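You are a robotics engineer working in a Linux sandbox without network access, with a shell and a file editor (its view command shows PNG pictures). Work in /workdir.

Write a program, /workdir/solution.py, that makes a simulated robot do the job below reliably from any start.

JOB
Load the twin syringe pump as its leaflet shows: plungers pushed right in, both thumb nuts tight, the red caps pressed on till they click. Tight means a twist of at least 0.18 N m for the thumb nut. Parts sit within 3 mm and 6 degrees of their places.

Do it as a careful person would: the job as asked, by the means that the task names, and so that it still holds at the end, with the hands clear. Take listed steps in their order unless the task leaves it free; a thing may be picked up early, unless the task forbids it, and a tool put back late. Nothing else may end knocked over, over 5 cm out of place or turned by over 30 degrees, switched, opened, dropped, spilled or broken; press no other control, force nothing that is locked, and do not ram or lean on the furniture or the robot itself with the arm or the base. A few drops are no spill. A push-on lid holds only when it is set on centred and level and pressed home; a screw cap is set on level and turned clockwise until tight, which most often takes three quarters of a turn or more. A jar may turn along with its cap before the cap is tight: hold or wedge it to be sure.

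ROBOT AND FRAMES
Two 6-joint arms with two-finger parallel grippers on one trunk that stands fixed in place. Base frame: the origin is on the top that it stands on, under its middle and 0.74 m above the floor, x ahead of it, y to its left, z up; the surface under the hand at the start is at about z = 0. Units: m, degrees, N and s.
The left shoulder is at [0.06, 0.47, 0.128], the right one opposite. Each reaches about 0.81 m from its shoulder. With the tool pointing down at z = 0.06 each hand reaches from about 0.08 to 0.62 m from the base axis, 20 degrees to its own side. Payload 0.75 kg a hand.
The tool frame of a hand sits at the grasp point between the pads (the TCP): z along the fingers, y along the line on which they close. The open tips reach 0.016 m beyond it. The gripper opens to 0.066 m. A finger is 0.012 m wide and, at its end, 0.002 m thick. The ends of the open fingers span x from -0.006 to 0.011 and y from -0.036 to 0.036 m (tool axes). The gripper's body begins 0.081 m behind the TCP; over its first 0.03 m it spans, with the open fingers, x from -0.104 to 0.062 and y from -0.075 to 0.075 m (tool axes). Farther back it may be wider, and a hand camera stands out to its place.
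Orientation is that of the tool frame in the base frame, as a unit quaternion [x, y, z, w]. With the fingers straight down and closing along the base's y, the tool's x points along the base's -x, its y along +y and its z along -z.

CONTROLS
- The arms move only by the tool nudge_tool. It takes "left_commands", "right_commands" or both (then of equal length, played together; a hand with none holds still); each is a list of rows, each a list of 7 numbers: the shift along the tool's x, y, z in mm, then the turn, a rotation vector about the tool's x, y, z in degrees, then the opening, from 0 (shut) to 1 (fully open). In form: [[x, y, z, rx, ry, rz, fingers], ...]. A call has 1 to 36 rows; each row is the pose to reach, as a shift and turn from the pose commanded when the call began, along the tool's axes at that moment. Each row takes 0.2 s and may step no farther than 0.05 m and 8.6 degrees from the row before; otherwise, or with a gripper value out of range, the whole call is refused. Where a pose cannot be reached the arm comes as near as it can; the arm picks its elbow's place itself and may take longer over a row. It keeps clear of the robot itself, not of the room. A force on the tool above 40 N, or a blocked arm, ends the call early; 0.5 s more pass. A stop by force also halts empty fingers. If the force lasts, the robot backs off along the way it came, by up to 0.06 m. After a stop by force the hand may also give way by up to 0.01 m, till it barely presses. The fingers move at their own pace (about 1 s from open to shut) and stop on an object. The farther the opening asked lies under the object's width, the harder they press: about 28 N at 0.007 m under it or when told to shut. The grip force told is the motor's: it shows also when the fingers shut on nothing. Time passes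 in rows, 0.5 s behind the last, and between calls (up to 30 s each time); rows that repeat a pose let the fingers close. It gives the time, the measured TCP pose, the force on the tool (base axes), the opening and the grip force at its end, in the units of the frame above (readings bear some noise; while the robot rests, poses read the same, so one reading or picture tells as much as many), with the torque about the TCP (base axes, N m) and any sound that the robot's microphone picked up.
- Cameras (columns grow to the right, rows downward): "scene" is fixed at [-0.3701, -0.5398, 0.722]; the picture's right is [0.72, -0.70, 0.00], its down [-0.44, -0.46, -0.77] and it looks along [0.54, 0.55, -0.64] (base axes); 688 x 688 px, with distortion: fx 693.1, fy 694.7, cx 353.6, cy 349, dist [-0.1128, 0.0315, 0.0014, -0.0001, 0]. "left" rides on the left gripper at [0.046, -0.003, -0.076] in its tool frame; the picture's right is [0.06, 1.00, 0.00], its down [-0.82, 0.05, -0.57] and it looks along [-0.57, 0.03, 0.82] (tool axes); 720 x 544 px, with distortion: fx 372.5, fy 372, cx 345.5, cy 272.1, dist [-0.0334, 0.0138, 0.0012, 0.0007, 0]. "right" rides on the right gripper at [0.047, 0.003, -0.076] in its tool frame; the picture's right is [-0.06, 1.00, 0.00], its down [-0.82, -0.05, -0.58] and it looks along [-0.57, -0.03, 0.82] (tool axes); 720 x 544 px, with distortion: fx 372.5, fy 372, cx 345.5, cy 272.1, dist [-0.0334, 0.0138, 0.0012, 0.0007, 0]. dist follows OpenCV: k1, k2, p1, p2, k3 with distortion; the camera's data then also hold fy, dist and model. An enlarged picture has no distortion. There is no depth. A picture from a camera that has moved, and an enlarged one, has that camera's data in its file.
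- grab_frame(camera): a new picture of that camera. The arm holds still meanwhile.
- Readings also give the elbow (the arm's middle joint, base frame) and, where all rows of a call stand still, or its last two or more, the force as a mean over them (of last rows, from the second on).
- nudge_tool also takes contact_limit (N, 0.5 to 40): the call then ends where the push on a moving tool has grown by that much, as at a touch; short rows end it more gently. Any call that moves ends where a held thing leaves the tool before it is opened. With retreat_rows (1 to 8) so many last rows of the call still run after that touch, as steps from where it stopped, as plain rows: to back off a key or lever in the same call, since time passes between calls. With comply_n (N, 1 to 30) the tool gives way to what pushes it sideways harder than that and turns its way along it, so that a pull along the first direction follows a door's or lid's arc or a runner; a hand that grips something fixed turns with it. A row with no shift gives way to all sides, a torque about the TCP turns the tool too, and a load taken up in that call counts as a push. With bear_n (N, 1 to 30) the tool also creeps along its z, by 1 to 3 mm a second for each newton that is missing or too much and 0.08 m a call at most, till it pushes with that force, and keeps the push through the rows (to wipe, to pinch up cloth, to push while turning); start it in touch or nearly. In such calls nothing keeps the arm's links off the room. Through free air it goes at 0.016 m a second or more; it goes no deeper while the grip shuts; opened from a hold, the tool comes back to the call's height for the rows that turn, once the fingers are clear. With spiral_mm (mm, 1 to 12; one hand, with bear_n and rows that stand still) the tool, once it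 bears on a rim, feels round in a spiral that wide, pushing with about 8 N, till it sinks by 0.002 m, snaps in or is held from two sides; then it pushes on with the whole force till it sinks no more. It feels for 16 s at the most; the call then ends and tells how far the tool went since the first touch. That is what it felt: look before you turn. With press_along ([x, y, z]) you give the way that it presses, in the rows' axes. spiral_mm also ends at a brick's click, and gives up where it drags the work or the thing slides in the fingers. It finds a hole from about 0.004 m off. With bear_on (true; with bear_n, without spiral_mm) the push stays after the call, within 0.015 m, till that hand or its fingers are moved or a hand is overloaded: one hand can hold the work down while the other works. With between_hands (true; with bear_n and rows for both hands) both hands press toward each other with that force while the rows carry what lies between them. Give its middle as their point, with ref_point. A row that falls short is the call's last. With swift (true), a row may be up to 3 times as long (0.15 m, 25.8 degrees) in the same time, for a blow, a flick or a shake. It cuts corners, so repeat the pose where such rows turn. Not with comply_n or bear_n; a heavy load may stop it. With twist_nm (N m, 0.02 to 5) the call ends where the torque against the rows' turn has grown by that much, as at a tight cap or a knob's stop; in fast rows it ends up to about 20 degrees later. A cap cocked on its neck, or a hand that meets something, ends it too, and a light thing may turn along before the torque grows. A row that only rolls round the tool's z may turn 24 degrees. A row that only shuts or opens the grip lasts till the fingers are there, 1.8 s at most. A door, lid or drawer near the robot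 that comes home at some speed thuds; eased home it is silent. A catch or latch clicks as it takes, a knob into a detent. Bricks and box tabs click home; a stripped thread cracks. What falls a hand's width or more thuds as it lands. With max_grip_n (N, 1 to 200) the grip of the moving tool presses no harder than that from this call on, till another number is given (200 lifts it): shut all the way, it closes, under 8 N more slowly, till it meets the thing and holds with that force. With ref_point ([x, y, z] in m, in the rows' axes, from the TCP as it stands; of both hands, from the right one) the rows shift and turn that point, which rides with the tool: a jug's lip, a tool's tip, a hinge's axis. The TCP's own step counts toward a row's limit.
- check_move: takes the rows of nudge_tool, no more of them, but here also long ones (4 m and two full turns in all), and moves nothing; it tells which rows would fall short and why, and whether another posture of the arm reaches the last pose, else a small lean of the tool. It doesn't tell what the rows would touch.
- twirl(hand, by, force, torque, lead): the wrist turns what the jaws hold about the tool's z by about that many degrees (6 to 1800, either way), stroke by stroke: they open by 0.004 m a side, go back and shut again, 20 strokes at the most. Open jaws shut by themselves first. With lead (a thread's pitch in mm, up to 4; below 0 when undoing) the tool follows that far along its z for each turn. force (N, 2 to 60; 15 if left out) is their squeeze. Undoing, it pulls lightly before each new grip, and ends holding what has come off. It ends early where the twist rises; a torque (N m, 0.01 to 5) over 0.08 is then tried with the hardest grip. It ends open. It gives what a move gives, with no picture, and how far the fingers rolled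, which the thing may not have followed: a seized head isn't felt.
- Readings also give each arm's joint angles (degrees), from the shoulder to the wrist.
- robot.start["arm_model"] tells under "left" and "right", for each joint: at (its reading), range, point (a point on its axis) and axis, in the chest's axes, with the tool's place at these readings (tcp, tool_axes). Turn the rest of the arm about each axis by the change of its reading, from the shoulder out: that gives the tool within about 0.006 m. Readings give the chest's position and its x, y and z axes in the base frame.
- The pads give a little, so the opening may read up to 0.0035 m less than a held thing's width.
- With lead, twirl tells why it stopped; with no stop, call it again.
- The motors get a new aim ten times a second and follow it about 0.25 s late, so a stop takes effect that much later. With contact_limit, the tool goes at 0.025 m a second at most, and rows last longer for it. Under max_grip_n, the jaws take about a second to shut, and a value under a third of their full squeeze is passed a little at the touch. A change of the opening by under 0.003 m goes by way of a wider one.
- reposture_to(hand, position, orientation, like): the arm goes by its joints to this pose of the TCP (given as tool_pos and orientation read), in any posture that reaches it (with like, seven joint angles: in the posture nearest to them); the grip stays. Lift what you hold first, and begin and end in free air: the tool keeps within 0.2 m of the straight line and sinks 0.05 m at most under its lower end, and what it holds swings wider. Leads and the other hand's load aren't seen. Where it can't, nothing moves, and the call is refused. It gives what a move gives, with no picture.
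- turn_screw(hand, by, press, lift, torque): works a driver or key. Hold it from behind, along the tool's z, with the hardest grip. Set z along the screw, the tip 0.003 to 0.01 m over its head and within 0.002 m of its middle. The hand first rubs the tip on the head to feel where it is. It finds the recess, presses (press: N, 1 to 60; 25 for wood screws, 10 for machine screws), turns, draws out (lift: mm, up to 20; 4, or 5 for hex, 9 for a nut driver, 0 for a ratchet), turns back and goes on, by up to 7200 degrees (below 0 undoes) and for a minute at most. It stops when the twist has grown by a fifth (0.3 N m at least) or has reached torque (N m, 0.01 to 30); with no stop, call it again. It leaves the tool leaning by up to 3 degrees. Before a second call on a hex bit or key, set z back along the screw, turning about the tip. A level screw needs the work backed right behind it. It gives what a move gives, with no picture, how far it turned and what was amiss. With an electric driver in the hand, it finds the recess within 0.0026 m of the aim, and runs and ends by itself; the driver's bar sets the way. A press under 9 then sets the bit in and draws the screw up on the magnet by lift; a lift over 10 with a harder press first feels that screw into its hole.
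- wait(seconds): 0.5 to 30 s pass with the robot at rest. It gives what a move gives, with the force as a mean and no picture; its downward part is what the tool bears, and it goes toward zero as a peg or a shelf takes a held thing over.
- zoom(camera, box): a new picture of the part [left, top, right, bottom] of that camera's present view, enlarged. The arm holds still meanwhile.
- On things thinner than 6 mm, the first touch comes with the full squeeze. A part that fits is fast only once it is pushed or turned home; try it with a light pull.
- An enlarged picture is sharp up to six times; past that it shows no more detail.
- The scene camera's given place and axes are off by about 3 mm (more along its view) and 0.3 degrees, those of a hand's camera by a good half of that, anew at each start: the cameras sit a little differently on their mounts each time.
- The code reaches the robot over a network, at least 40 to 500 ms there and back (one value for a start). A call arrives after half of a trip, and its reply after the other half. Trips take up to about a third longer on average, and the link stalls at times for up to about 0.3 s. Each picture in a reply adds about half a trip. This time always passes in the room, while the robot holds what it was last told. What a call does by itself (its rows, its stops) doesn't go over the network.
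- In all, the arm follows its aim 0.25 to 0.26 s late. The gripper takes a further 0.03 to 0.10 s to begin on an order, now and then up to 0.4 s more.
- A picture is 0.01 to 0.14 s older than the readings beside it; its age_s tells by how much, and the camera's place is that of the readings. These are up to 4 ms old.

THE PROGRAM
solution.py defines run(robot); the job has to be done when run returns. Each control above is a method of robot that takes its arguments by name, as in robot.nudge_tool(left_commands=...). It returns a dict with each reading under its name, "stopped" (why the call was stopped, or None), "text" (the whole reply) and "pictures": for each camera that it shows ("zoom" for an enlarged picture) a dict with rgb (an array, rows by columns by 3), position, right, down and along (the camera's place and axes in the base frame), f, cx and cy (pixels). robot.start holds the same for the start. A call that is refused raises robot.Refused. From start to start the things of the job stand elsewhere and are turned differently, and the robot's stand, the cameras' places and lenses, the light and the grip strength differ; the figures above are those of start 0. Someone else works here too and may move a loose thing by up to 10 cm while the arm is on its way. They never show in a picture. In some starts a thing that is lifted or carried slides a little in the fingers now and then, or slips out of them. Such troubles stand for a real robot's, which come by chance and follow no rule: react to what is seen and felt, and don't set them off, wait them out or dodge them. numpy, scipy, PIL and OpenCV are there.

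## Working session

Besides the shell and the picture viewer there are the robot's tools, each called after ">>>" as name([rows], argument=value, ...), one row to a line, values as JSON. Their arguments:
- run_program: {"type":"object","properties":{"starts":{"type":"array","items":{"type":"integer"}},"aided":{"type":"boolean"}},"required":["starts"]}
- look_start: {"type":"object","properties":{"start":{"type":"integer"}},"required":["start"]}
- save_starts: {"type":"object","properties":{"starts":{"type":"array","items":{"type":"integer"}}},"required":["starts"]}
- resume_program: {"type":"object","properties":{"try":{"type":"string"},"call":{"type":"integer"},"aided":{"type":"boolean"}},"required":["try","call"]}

Start 0 reads:
time_s: 0.0
left_tool_pos: [0.3956, 0.4721, 0.2686]
left_orientation: [0.0, 1.0, 0.0, -0.009]
left_force: [-0.1, -0.6, 0.5]
left_ft_torque: [-0.03, 0.0, 0.01]
left_opening: 0.0661
left_finger_force: 0.1
left_joint angles: [-0.3, -3.3, 0.0, 86.2, 0.0, 98.3, -0.4]
left_elbow: [0.1018, 0.4696, 0.4298]
right_tool_pos: [0.3916, -0.3806, 0.2753]
right_orientation: [-0.002, 1.0, -0.004, -0.009]
right_force: [0.0, 0.1, 0.5]
right_ft_torque: [-0.03, 0.04, 0.0]
right_opening: 0.0661
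right_finger_force: 0.0
right_joint angles: [15.1, -1.8, 0.0, 83.1, -0.1, 99.8, 14.9]
right_elbow: [0.109, -0.4572, 0.4293]
chest position: [-0.0, 0.0, 0.128]
chest axes: [[1.0, 0.0004, 0.0], [-0.0004, 1.0, 0.0], [0.0, 0.0, 1.0]]
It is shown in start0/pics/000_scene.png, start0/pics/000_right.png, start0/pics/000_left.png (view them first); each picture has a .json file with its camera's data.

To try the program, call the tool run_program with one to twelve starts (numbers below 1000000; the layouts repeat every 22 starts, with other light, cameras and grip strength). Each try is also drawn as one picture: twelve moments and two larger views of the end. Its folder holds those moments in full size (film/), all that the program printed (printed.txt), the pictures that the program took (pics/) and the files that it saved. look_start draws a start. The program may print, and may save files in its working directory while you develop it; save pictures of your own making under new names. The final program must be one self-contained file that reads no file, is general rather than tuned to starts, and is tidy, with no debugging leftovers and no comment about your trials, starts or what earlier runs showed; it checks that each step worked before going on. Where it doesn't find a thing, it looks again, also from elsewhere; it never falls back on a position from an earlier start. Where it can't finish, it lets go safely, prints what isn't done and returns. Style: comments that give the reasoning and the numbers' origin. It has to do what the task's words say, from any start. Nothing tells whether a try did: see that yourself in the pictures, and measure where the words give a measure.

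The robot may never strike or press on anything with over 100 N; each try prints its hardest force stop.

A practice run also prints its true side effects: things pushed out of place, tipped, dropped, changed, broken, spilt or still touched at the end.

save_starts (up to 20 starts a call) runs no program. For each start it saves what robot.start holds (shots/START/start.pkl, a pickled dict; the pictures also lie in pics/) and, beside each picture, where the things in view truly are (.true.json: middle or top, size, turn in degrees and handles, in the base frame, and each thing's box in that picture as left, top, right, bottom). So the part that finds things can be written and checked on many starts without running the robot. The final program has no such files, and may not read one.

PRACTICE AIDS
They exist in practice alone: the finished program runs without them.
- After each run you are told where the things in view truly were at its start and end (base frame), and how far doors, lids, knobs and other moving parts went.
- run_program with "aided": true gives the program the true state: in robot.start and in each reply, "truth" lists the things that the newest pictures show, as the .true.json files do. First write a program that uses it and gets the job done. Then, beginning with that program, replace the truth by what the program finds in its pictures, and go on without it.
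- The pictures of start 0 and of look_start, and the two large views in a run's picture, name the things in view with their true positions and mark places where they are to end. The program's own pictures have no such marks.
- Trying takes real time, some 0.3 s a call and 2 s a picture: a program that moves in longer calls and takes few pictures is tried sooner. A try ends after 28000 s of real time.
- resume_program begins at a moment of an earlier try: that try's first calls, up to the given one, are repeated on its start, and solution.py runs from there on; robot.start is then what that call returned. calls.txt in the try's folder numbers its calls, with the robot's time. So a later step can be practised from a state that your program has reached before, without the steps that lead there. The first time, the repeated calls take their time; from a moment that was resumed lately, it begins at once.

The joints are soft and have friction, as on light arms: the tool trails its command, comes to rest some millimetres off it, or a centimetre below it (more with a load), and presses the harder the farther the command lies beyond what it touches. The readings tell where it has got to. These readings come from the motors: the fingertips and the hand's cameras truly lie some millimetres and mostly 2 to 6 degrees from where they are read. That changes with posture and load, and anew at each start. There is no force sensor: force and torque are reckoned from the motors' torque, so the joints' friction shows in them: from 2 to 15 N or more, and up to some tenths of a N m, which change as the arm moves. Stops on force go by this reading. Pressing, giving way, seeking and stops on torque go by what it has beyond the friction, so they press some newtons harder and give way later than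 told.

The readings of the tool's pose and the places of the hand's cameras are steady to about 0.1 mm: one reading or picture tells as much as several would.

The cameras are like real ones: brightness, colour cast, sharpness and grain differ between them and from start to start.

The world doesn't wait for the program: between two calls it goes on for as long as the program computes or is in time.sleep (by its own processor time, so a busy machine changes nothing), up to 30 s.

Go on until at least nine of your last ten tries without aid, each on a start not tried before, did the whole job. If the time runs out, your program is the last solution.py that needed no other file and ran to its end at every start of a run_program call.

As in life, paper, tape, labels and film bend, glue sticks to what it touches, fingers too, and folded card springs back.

```bash
cd /workdir; ls -laR . | head -50; nproc; free -g; python3 -c "import cv2, scipy, numpy; print(cv2.__version__, scipy.__version__, numpy.__version__)"; cat start0/pics/*.json
```

```text
.:
total 16
drwxr-xr-x  4 agent agent 4096 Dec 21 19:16 .
drwxr-xr-x 22 root  root  4096 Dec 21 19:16 ..
drwxr-xr-x  2 agent agent 4096 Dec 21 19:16 pics
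drwxr-xr-x  3 agent agent 4096 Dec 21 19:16 start0

./pics:
total 8
drwxr-xr-x 2 agent agent 4096 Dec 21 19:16 .
drwxr-xr-x 4 agent agent 4096 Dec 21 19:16 ..

./start0:
total 12
drwxr-xr-x 3 agent agent 4096 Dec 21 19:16 .
drwxr-xr-x 4 agent agent 4096 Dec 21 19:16 ..
drwxr-xr-x 2 agent agent 4096 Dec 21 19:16 pics

./start0/pics:
total 1444
drwxr-xr-x 2 agent agent   4096 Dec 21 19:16 .
drwxr-xr-x 3 agent agent   4096 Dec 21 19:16 ..
-rw-r--r-- 1 agent agent    275 Jan  1  1970 000_left.json
-rw-r--r-- 1 agent agent 401917 Jan  1  1970 000_left.png
-rw-r--r-- 1 agent agent    278 Jan  1  1970 000_right.json
-rw-r--r-- 1 agent agent 429487 Jan  1  1970 000_right.png
-rw-r--r-- 1 agent agent    278 Jan  1  1970 000_scene.json
-rw-r--r-- 1 agent agent 619046 Jan  1  1970 000_scene.png
2
               total        used        free      shared  buff/cache   available
Mem:               3           0           3           0           0           3
Swap:              0           0           0
4.12.0 1.16.1 2.3.5
{"position": [0.3502, 0.469, 0.3457], "right": [-0.0601, 0.9982, 0.0024], "down": [0.8258, 0.0484, 0.5619], "along": [0.5607, 0.0358, -0.8272], "f": 372.5, "cx": 345.5, "cy": 272.1, "fy": 372.0, "dist": [-0.0334, 0.0138, 0.0012, 0.0007, 0], "model": "radial", "age_s": 0.019}{"position": [0.3456, -0.3774, 0.3509], "right": [0.0572, 0.9984, -0.0062], "down": [0.8253, -0.0437, 0.563], "along": [0.5618, -0.0374, -0.8265], "f": 372.5, "cx": 345.5, "cy": 272.1, "fy": 372.0, "dist": [-0.0334, 0.0138, 0.0012, 0.0007, 0], "model": "radial", "age_s": 0.018}{"position": [-0.3701, -0.5398, 0.722], "right": [0.7167, -0.6973, 0.0], "down": [-0.4429, -0.4552, -0.7725], "along": [0.5387, 0.5536, -0.6351], "f": 693.1, "cx": 353.6, "cy": 349.0, "fy": 694.7, "dist": [-0.1128, 0.0315, 0.0014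, -0.0001, 0], "model": "radial", "age_s": 0.032}
```

View /workdir/start0/pics/000_scene.png

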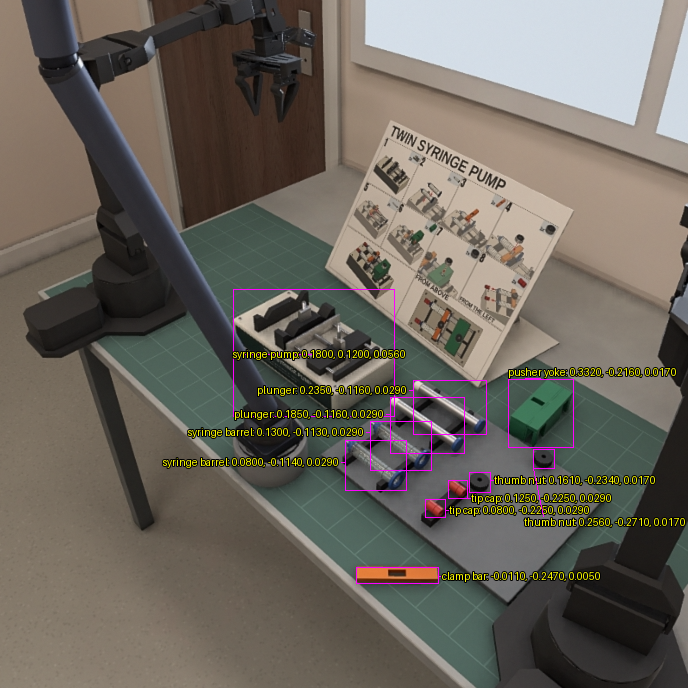

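View /workdir/start0/pics/000_right.png

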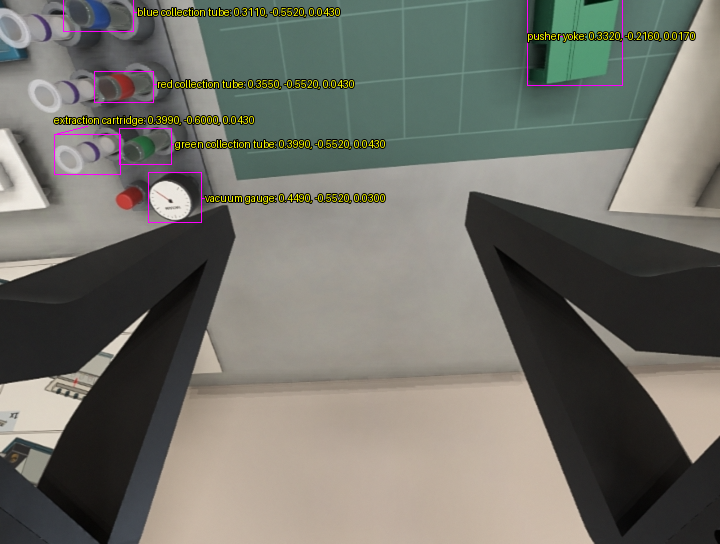

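View /workdir/start0/pics/000_left.png

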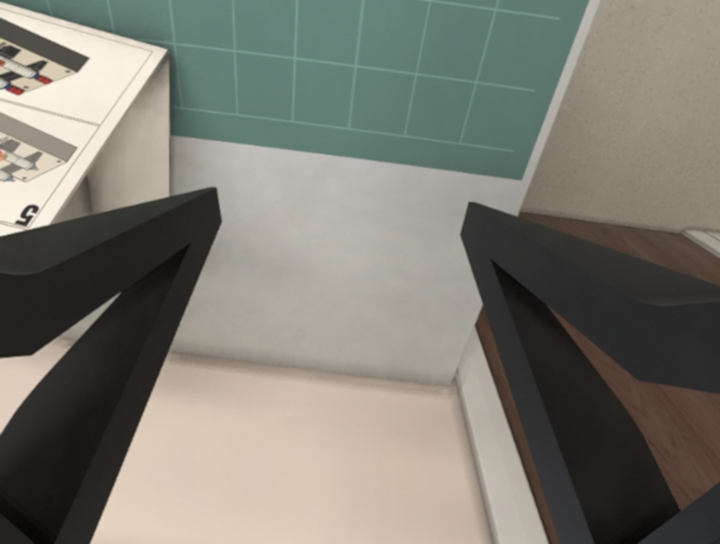

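>>> save_starts(starts=[0,1,2,3,4,5,6,7,8,9,10])

```text
shots/0: start.pkl, pics/000_scene.true.json, pics/000_right.true.json, pics/000_left.true.json
shots/1: start.pkl, pics/000_scene.true.json, pics/000_right.true.json, pics/000_left.true.json
shots/2: start.pkl, pics/000_scene.true.json, pics/000_right.true.json, pics/000_left.true.json
shots/3: start.pkl, pics/000_scene.true.json, pics/000_right.true.json, pics/000_left.true.json
shots/4: start.pkl, pics/000_scene.true.json, pics/000_right.true.json, pics/000_left.true.json
shots/5: start.pkl, pics/000_scene.true.json, pics/000_right.true.json, pics/000_left.true.json
shots/6: start.pkl, pics/000_scene.true.json, pics/000_right.true.json, pics/000_left.true.json
shots/7: start.pkl, pics/000_scene.true.json, pics/000_right.true.json, pics/000_left.true.json
shots/8: start.pkl, pics/000_scene.true.json, pics/000_right.true.json, pics/000_left.true.json
shots/9: start.pkl, pics/000_scene.true.json, pics/000_right.true.json, pics/000_left.true.json
shots/10: start.pkl, pics/000_scene.true.json, pics/000_right.true.json, pics/000_left.true.json
```

```bash
cd /workdir; cat > solution.py <<'EOF'
def run(robot):
    print(robot.start.keys())
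    for k,v in robot.start.items():
        if k!='pictures': print(k, v)
    r = robot.zoom(camera="scene", box=[320,110,590,380])
    print(r['text'])
    print({k:v for k,v in r['pictures']['zoom'].items() if k!='rgb'}, r['pictures']['zoom']['rgb'].shape)
    for box in ([360,130,480,250],[460,170,580,290],[325,190,445,310],[400,260,520,380],[225,275,405,455],[330,370,500,540],[480,360,600,480],[340,520,460,640]):
        robot.zoom(camera="scene", box=box)
EOF
```

```text
(no output)
```

>>> run_program(starts=[0], aided=true)

```text
start 0: the program ran to its end; ended at 2 s after 9 calls; force stops 0; side effects: none; picture: runs/002_start0/film.png
truly, at the start (base frame, m): syringe pump middle [0.18, 0.12, 0.056], turned -90.0 degrees; syringe barrel middle [0.08, -0.114, 0.029], turned -95.0 degrees; plunger middle [0.185, -0.116, 0.029], turned -94.0 degrees; syringe barrel middle [0.13, -0.113, 0.029], turned -93.0 degrees; plunger middle [0.235, -0.116, 0.029], turned -78.0 degrees; clamp bar middle [-0.011, -0.247, 0.005], turned -135.0 degrees; pusher yoke middle [0.332, -0.216, 0.017], turned 94.0 degrees; tip cap middle [0.08, -0.225, 0.029], turned 0.0 degrees; thumb nut middle [0.161, -0.234, 0.017], turned -99.0 degrees; tip cap middle [0.125, -0.225, 0.029], turned 0.0 degrees; thumb nut middle [0.256, -0.271, 0.017], turned 79.0 degrees; green collection tube middle [0.399, -0.552, 0.043], turned -90.0 degrees; red collection tube middle [0.355, -0.552, 0.043], turned -90.0 degrees; vacuum gauge middle [0.449, -0.552, 0.03], turned -90.0 degrees; blue collection tube middle [0.311, -0.552, 0.043], turned -90.0 degrees; extraction cartridge middle [0.399, -0.6, 0.043], turned -90.0 degrees
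truly, at the end (base frame, m): syringe pump middle [0.18, 0.12, 0.056], turned -90.0 degrees; syringe barrel middle [0.08, -0.114, 0.029], turned -95.0 degrees; plunger middle [0.185, -0.116, 0.029], turned -94.0 degrees; syringe barrel middle [0.13, -0.113, 0.029], turned -93.0 degrees; plunger middle [0.235, -0.116, 0.029], turned -78.0 degrees; clamp bar middle [-0.011, -0.247, 0.005], turned -135.0 degrees; pusher yoke middle [0.332, -0.216, 0.017], turned 94.0 degrees; tip cap middle [0.08, -0.225, 0.029], turned 0.0 degrees; thumb nut middle [0.161, -0.234, 0.017], turned -99.0 degrees; tip cap middle [0.125, -0.225, 0.029], turned 0.0 degrees; thumb nut middle [0.256, -0.271, 0.017], turned 79.0 degrees; green collection tube middle [0.399, -0.552, 0.043], turned -90.0 degrees; red collection tube middle [0.355, -0.552, 0.043], turned -90.0 degrees; vacuum gauge middle [0.449, -0.552, 0.03], turned -90.0 degrees; blue collection tube middle [0.311, -0.552, 0.043], turned -90.0 degrees; extraction cartridge middle [0.399, -0.6, 0.043], turned -90.0 degrees
4]}, {'name': 'green collection tube', 'centre': [0.399, -0.552, 0.043], 'size': [0.016, 0.016, 0.075], 'yaw': -90.0, 'tilt': 0, 'foot_top_z': [0.005, 0.08]}, {'name': 'red collection tube', 'centre': [0.355, -0.552, 0.043], 'size': [0.016, 0.016, 0.075], 'yaw': -90.0, 'tilt': 0, 'foot_top_z': [0.005, 0.08]}, {'name': 'vacuum gauge', 'centre': [0.449, -0.552, 0.03], 'size': [0.04, 0.04, 0.036], 'yaw': -90.0, 'tilt': 0, 'foot_top_z': [0.012, 0.048]}, {'name': 'blue collection tube', 'centre': [0.311, -0.552, 0.043], 'size': [0.016, 0.016, 0.075], 'yaw': -90.0, 'tilt': 0, 'foot_top_z': [0.005, 0.08]}, {'name': 'extraction cartridge', 'centre': [0.399, -0.6, 0.043], 'size': [0.022, 0.022, 0.075], 'yaw': -90.0, 'tilt':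 3, 'foot_top_z': [0.004, 0.081]}]
arm_model {'left': {'at': [-0.35, -3.34, 0.0, 86.17, 0.0, 98.25, -0.38], 'range': [[-175.0, 175.0], [-104.0, 70.0], [0.0, 0.0], [2.0, 178.0], [-175.0, 175.0], [-105.0, 126.0], [-175.0, 175.0]], 'point': [[0.06, 0.47, -0.048], [0.06, 0.47, 0.0], [0.06, 0.47, 0.0], [0.102, 0.4703, 0.303], [0.3004, 0.4715, 0.328], [0.3996, 0.4721, 0.3404], [0.3976, 0.4721, 0.2357]], 'axis': [[0.0, 0.0, -1.0], [-0.0061, 1.0, 0.0], [0.0, 0.0, 0.0], [-0.0061, 1.0, 0.0], [-0.9922, -0.006, -0.1248], [-0.0061, 1.0, 0.0001], [0.0189, 0.0, 0.9998]], 'slides': [False, False, False, False, False, False, False], 'tcp': [0.3959, 0.4721, 0.1407], 'tool_axes': [[-0.9998, -0.0002, 0.0181], [-0.0002, 1.0, 0.0], [-0.0181, 0.0, -0.9998]]}, 'right': {'at': [15.14, -1.77, 0.0, 83.08, -0.12, 99.8, 14.94], 'range': [[-175.0, 175.0], [-104.0, 70.0], [0.0, 0.0], [2.0, 178.0], [-175.0, 175.0], [-105.0, 126.0], [-175.0, 175.0]], 'point': [[0.06, -0.47, -0.048], [0.06, -0.47, 0.0], [0.06, -0.47, 0.0], [0.1085, -0.4569, 0.3017], [0.2993, -0.4052, 0.332], [0.3948, -0.3794, 0.3471], [0.3929, -0.3801, 0.2424]], 'axis': [[0.0, 0.0, 1.0], [-0.2612, 0.9653, 0.0], [0.0, 0.0, 0.0], [-0.2612, 0.9653, 0.0], [0.9542, 0.2582, 0.1512], [-0.2609, 0.9654, -0.002], [-0.018, -0.0069, -0.9998]], 'slides': [False, False, False, False, False, False, False], 'tcp': [0.3912, -0.3808, 0.1474], 'tool_axes': [[-0.9998, -0.0024, 0.0173], [-0.0025, 1.0, -0.0069], [-0.0172, -0.0069, -0.9998]]}}
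2.48 times; it has an f, cx and cy of its own
{'position': array([-0.3701, -0.5398,  0.722 ]), 'right': array([ 0.7167, -0.6973,  0.    ]), 'down': array([-0.4429, -0.4552, -0.7725]), 'along': array([ 0.5387,  0.5536, -0.6351]), 'f': 1720.9, 'cx': 84.5, 'cy': 609.7, 'age_s': 0.039} (688, 688, 3)
```

```bash
cd /workdir; ls -R runs/002_start0 | head -60; cat runs/002_start0/printed.txt | cut -c1-6000; cat runs/002_start0/calls.txt; ls shots/0/pics; cat shots/0/pics/000_scene.true.json
```

```text
runs/002_start0:
calls.txt
film
film.png
pics
printed.txt
solution.py

runs/002_start0/film:
00_0s.png
01_0s.png
02_0s.png
03_0s.png
04_0s.png
05_0s.png
06_2s.png
07_2s.png
08_2s.png
09_2s.png
10_2s.png
11_2s.png

runs/002_start0/pics:
000_left.json
000_left.png
000_right.json
000_right.png
000_scene.json
000_scene.png
001_zoom.json
001_zoom.png
002_zoom.json
002_zoom.png
003_zoom.json
003_zoom.png
004_zoom.json
004_zoom.png
005_zoom.json
005_zoom.png
006_zoom.json
006_zoom.png
007_zoom.json
007_zoom.png
008_zoom.json
008_zoom.png
009_zoom.json
009_zoom.png
dict_keys(['stopped', 'text', 'time_s', 'left_tool_pos', 'left_orientation', 'left_force', 'left_ft_torque', 'left_opening', 'left_finger_force', 'left_joint angles', 'left_elbow', 'right_tool_pos', 'right_orientation', 'right_force', 'right_ft_torque', 'right_opening', 'right_finger_force', 'right_joint angles', 'right_elbow', 'chest position', 'chest axes', 'truth', 'pictures', 'arm_model'])
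stopped None
text time_s: 0.0
left_tool_pos: [0.3956, 0.4721, 0.2686]
left_orientation: [0.0, 1.0, 0.0, -0.009]
left_force: [-0.1, -0.6, 0.5]
left_ft_torque: [-0.03, 0.0, 0.01]
left_opening: 0.0661
left_finger_force: 0.1
left_joint angles: [-0.3, -3.3, 0.0, 86.2, 0.0, 98.3, -0.4]
left_elbow: [0.1018, 0.4696, 0.4298]
right_tool_pos: [0.3916, -0.3806, 0.2753]
right_orientation: [-0.002, 1.0, -0.004, -0.009]
right_force: [0.0, 0.1, 0.5]
right_ft_torque: [-0.03, 0.04, 0.0]
right_opening: 0.0661
right_finger_force: 0.0
right_joint angles: [15.1, -1.8, 0.0, 83.1, -0.1, 99.8, 14.9]
right_elbow: [0.109, -0.4572, 0.4293]
chest position: [-0.0, 0.0, 0.128]
chest axes: [[1.0, 0.0004, 0.0], [-0.0004, 1.0, 0.0], [0.0, 0.0, 1.0]]
time_s 0.0
left_tool_pos [0.3956, 0.4721, 0.2686]
left_orientation [0.0, 1.0, 0.0, -0.009]
left_force [-0.1, -0.6, 0.5]
left_ft_torque [-0.03, 0.0, 0.01]
left_opening 0.0661
left_finger_force 0.1
left_joint angles [-0.3, -3.3, 0.0, 86.2, 0.0, 98.3, -0.4]
left_elbow [0.1018, 0.4696, 0.4298]
right_tool_pos [0.3916, -0.3806, 0.2753]
right_orientation [-0.002, 1.0, -0.004, -0.009]
right_force [0.0, 0.1, 0.5]
right_ft_torque [-0.03, 0.04, 0.0]
right_opening 0.0661
right_finger_force 0.0
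right_joint angles [15.1, -1.8, 0.0, 83.1, -0.1, 99.8, 14.9]
right_elbow [0.109, -0.4572, 0.4293]
chest position [-0.0, 0.0, 0.128]
chest axes [[1.0, 0.0004, 0.0], [-0.0004, 1.0, 0.0], [0.0, 0.0, 1.0]]
truth [{'name': 'syringe pump', 'centre': [0.18, 0.12, 0.056], 'size': [0.25, 0.125, 0.112], 'yaw': -90.0, 'tilt': 0, 'foot_top_z': [0.0, 0.113]}, {'name': 'syringe barrel', 'centre': [0.08, -0.114, 0.029], 'size': [0.03, 0.03, 0.099], 'yaw': -95.0, 'tilt': 90, 'foot_top_z': [0.014, 0.044]}, {'name': 'plunger', 'centre': [0.185, -0.116, 0.029], 'size': [0.022, 0.022, 0.125], 'yaw': -94.0, 'tilt': 90, 'foot_top_z': [0.018, 0.04]}, {'name': 'syringe barrel', 'centre': [0.13, -0.113, 0.029], 'size': [0.03, 0.03, 0.099], 'yaw': -93.0, 'tilt': 90, 'foot_top_z': [0.014, 0.044]}, {'name': 'plunger', 'centre': [0.235, -0.116, 0.029], 'size': [0.022, 0.022, 0.125], 'yaw': -78.0, 'tilt': 90, 'foot_top_z': [0.018, 0.04]}, {'name': 'clamp bar', 'centre': [-0.011, -0.247, 0.005], 'size': [0.016, 0.096, 0.009], 'yaw': -135.0, 'tilt': 0, 'foot_top_z': [0.0, 0.009]}, {'name': 'pusher yoke', 'centre': [0.332, -0.216, 0.017], 'size': [0.044, 0.104, 0.035], 'yaw': 94.0, 'tilt': 0, 'foot_top_z': [0.0, 0.035]}, {'name': 'tip cap', 'centre': [0.08, -0.225, 0.029], 'size': [0.013, 0.013, 0.022], 'yaw': 0.0, 'tilt': 90, 'foot_top_z': [0.021, 0.037]}, {'name': 'thumb nut', 'centre': [0.161, -0.234, 0.017], 'size': [0.026, 0.026, 0.014], 'yaw': -99.0, 'tilt': 0, 'foot_top_z': [0.01, 0.024]}, {'name': 'tip cap', 'centre': [0.125, -0.225, 0.029], 'size': [0.013, 0.013, 0.022], 'yaw': 0.0, 'tilt': 90, 'foot_top_z': [0.021, 0.037]}, {'name': 'thumb nut', 'centre': [0.256, -0.271, 0.017], 'size': [0.026, 0.026, 0.014], 'yaw': 79.0, 'tilt': 0, 'foot_top_z': [0.01, 0.024]}, {'name': 'green collection tube',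 'centre': [0.399, -0.552, 0.043], 'size': [0.016, 0.016, 0.075], 'yaw': -90.0, 'tilt': 0, 'foot_top_z': [0.005, 0.08]}, {'name': 'red collection tube', 'centre': [0.355, -0.552, 0.043], 'size': [0.016, 0.016, 0.075], 'yaw': -90.0, 'tilt': 0, 'foot_top_z': [0.005, 0.08]}, {'name': 'vacuum gauge', 'centre': [0.449, -0.552, 0.03], 'size': [0.04, 0.04, 0.036], 'yaw': -90.0, 'tilt': 0, 'foot_top_z': [0.012, 0.048]}, {'name': 'blue collection tube', 'centre': [0.311, -0.552, 0.043], 'size': [0.016, 0.016, 0.075], 'yaw': -90.0, 'tilt': 0, 'foot_top_z': [0.005, 0.08]}, {'name': 'extraction cartridge', 'centre': [0.399, -0.6, 0.043], 'size': [0.022, 0.022, 0.075], 'yaw': -90.0, 'tilt': 3, 'foot_top_z': [0.004, 0.081]}]
arm_model {'left': {'at': [-0.35, -3.34, 0.0, 86.17, 0.0, 98.25, -0.38], 'range': [[-175.0, 175.0], [-104.0, 70.0], [0.0, 0.0], [2.0, 178.0], [-175.0, 175.0], [-105.0, 126.0], [-175.0, 175.0]], 'point': [[0.06, 0.47, -0.048], [0.06, 0.47, 0.0], [0.06, 0.47, 0.0], [0.102, 0.4703, 0.303], [0.3004, 0.4715, 0.328], [0.3996, 0.4721, 0.3404], [0.3976, 0.4721, 0.2357]], 'axis': [[0.0, 0.0, -1.0], [-0.0061, 1.0, 0.0], [0.0, 0.0, 0.0], [-0.0061, 1.0, 0.0], [-0.9922, -0.006, -0.1248], [-0.0061, 1.0, 0.0001], [0.0189, 0.0, 0.9998]], 'slides': [False, False, False, False, False, False, False], 'tcp': [0.3959, 0.4721, 0.1407], 'tool_axes': [[-0.9998, -0.0002, 0.0181], [-0.0002, 1.0, 0.0], [-0.0181, 0.0, -0.9998]]}, 'right': {'at': [15.14, -1.77, 0.0, 83.08, -0.12, 99.8, 14.94], 'range': [[-175.0, 175.0], [-104.0, 70.0], [0.0, 0.0], [2.0, 178.0], [-175.0, 175.0], [-105.0, 126.0], [-175.0, 175.0]], 'point': [[0.06, -0.47, -0.048], [0.06, -0.47, 0.0], [0.06, -0.47, 0.0], [0.1085, -0.4569, 0.3017], [0.2993, -0.4052, 0.332], [0.3948, -0.3794, 0.3471], [0.3929, -0.3801, 0.2424]], 'axis':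 [[0.0, 0.0, 1.0], [-0.2612, 0.9653, 0.0], [0.0, 0.0, 0.0], [-0.2612, 0.9653, 0.0], [0.9542, 0.2582, 0.1512], [-0.2609, 0.9654, -0.002], [-0.018, -0.0069, -0.9998]], 'slides': [False, False, False, False, False, False, False], 'tcp': [0.3912, -0.3808, 0.1474], 'tool_axes': [[-0.9998, -0.0024, 0.0173], [-0.0025, 1.0, -0.0069], [-0.0172, -0.0069, -0.9998]]}}
2.48 times; it has an f, cx and cy of its own
{'position': array([-0.3701, -0.5398,  0.722 ]), 'right': array([ 0.7167, -0.6973,  0.    ]), 'down': array([-0.4429, -0.4552, -0.7725]), 'along': array([ 0.5387,  0.5536, -0.6351]), 'f': 1720.9, 'cx': 84.5, 'cy': 609.7, 'age_s': 0.039} (688, 688, 3)
1 0.1 s zoom
2 0.3 s zoom
3 0.5 s zoom
4 0.6 s zoom
5 0.8 s zoom
6 0.9 s zoom
7 1.1 s zoom
8 1.2 s zoom
9 1.4 s zoom
000_left.json
000_left.png
000_left.true.json
000_right.json
000_right.png
000_right.true.json
000_scene.json
000_scene.png
000_scene.true.json
{"time_s": 0.0, "things": [{"name": "syringe pump", "centre": [0.18, 0.12, 0.056], "size": [0.25, 0.125, 0.112], "yaw": -90.0, "tilt": 0, "foot_top_z": [0.0, 0.113], "box": [233, 289, 394, 416]}, {"name": "syringe barrel", "centre": [0.08, -0.114, 0.029], "size": [0.03, 0.03, 0.099], "yaw": -95.0, "tilt": 90, "foot_top_z": [0.014, 0.044], "box": [345, 440, 406, 490]}, {"name": "plunger", "centre": [0.185, -0.116, 0.029], "size": [0.022, 0.022, 0.125], "yaw": -94.0, "tilt": 90, "foot_top_z": [0.018, 0.04], "box": [390, 397, 464, 453]}, {"name": "syringe barrel", "centre": [0.13, -0.113, 0.029], "size": [0.03, 0.03, 0.099], "yaw": -93.0, "tilt": 90, "foot_top_z": [0.014, 0.044], "box": [370, 421, 431, 470]}, {"name": "plunger", "centre": [0.235, -0.116, 0.029], "size": [0.022, 0.022, 0.125], "yaw": -78.0, "tilt": 90, "foot_top_z": [0.018, 0.04], "box": [413, 380, 486, 434]},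 {"name": "clamp bar", "centre": [-0.011, -0.247, 0.005], "size": [0.016, 0.096, 0.009], "yaw": -135.0, "tilt": 0, "foot_top_z": [0.0, 0.009], "box": [356, 567, 438, 583]}, {"name": "pusher yoke", "centre": [0.332, -0.216, 0.017], "size": [0.044, 0.104, 0.035], "yaw": 94.0, "tilt": 0, "foot_top_z": [0.0, 0.035], "box": [508, 379, 573, 447]}, {"name": "tip cap", "centre": [0.08, -0.225, 0.029], "size": [0.013, 0.013, 0.022], "yaw": 0.0, "tilt": 90, "foot_top_z": [0.021, 0.037], "box": [425, 499, 445, 517]}, {"name": "thumb nut", "centre": [0.161, -0.234, 0.017], "size": [0.026, 0.026, 0.014], "yaw": -99.0, "tilt": 0, "foot_top_z": [0.01, 0.024], "box": [469, 472, 490, 492]}, {"name": "tip cap", "centre": [0.125, -0.225, 0.029], "size": [0.013, 0.013, 0.022], "yaw": 0.0, "tilt": 90, "foot_top_z": [0.021, 0.037], "box": [448, 480, 467, 498]}, {"name": "thumb nut", "centre": [0.256, -0.271, 0.017], "size": [0.026, 0.026, 0.014], "yaw": 79.0, "tilt": 0, "foot_top_z": [0.01, 0.024], "box": [533, 449, 554, 468]}, {"name": "green collection tube", "centre": [0.399, -0.552, 0.043], "size": [0.016, 0.016, 0.075], "yaw": -90.0, "tilt": 0, "foot_top_z": [0.005, 0.08]}, {"name": "red collection tube", "centre": [0.355, -0.552, 0.043], "size": [0.016, 0.016, 0.075], "yaw": -90.0, "tilt": 0, "foot_top_z": [0.005, 0.08]}, {"name": "vacuum gauge", "centre": [0.449, -0.552, 0.03], "size": [0.04, 0.04, 0.036], "yaw": -90.0, "tilt": 0, "foot_top_z": [0.012, 0.048]}, {"name": "blue collection tube", "centre": [0.311, -0.552, 0.043], "size": [0.016, 0.016, 0.075], "yaw": -90.0, "tilt": 0, "foot_top_z": [0.005, 0.08]}, {"name": "extraction cartridge", "centre": [0.399, -0.6, 0.043], "size": [0.022, 0.022, 0.075], "yaw": -90.0, "tilt": 3, "foot_top_z": [0.004, 0.081]}]}
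```

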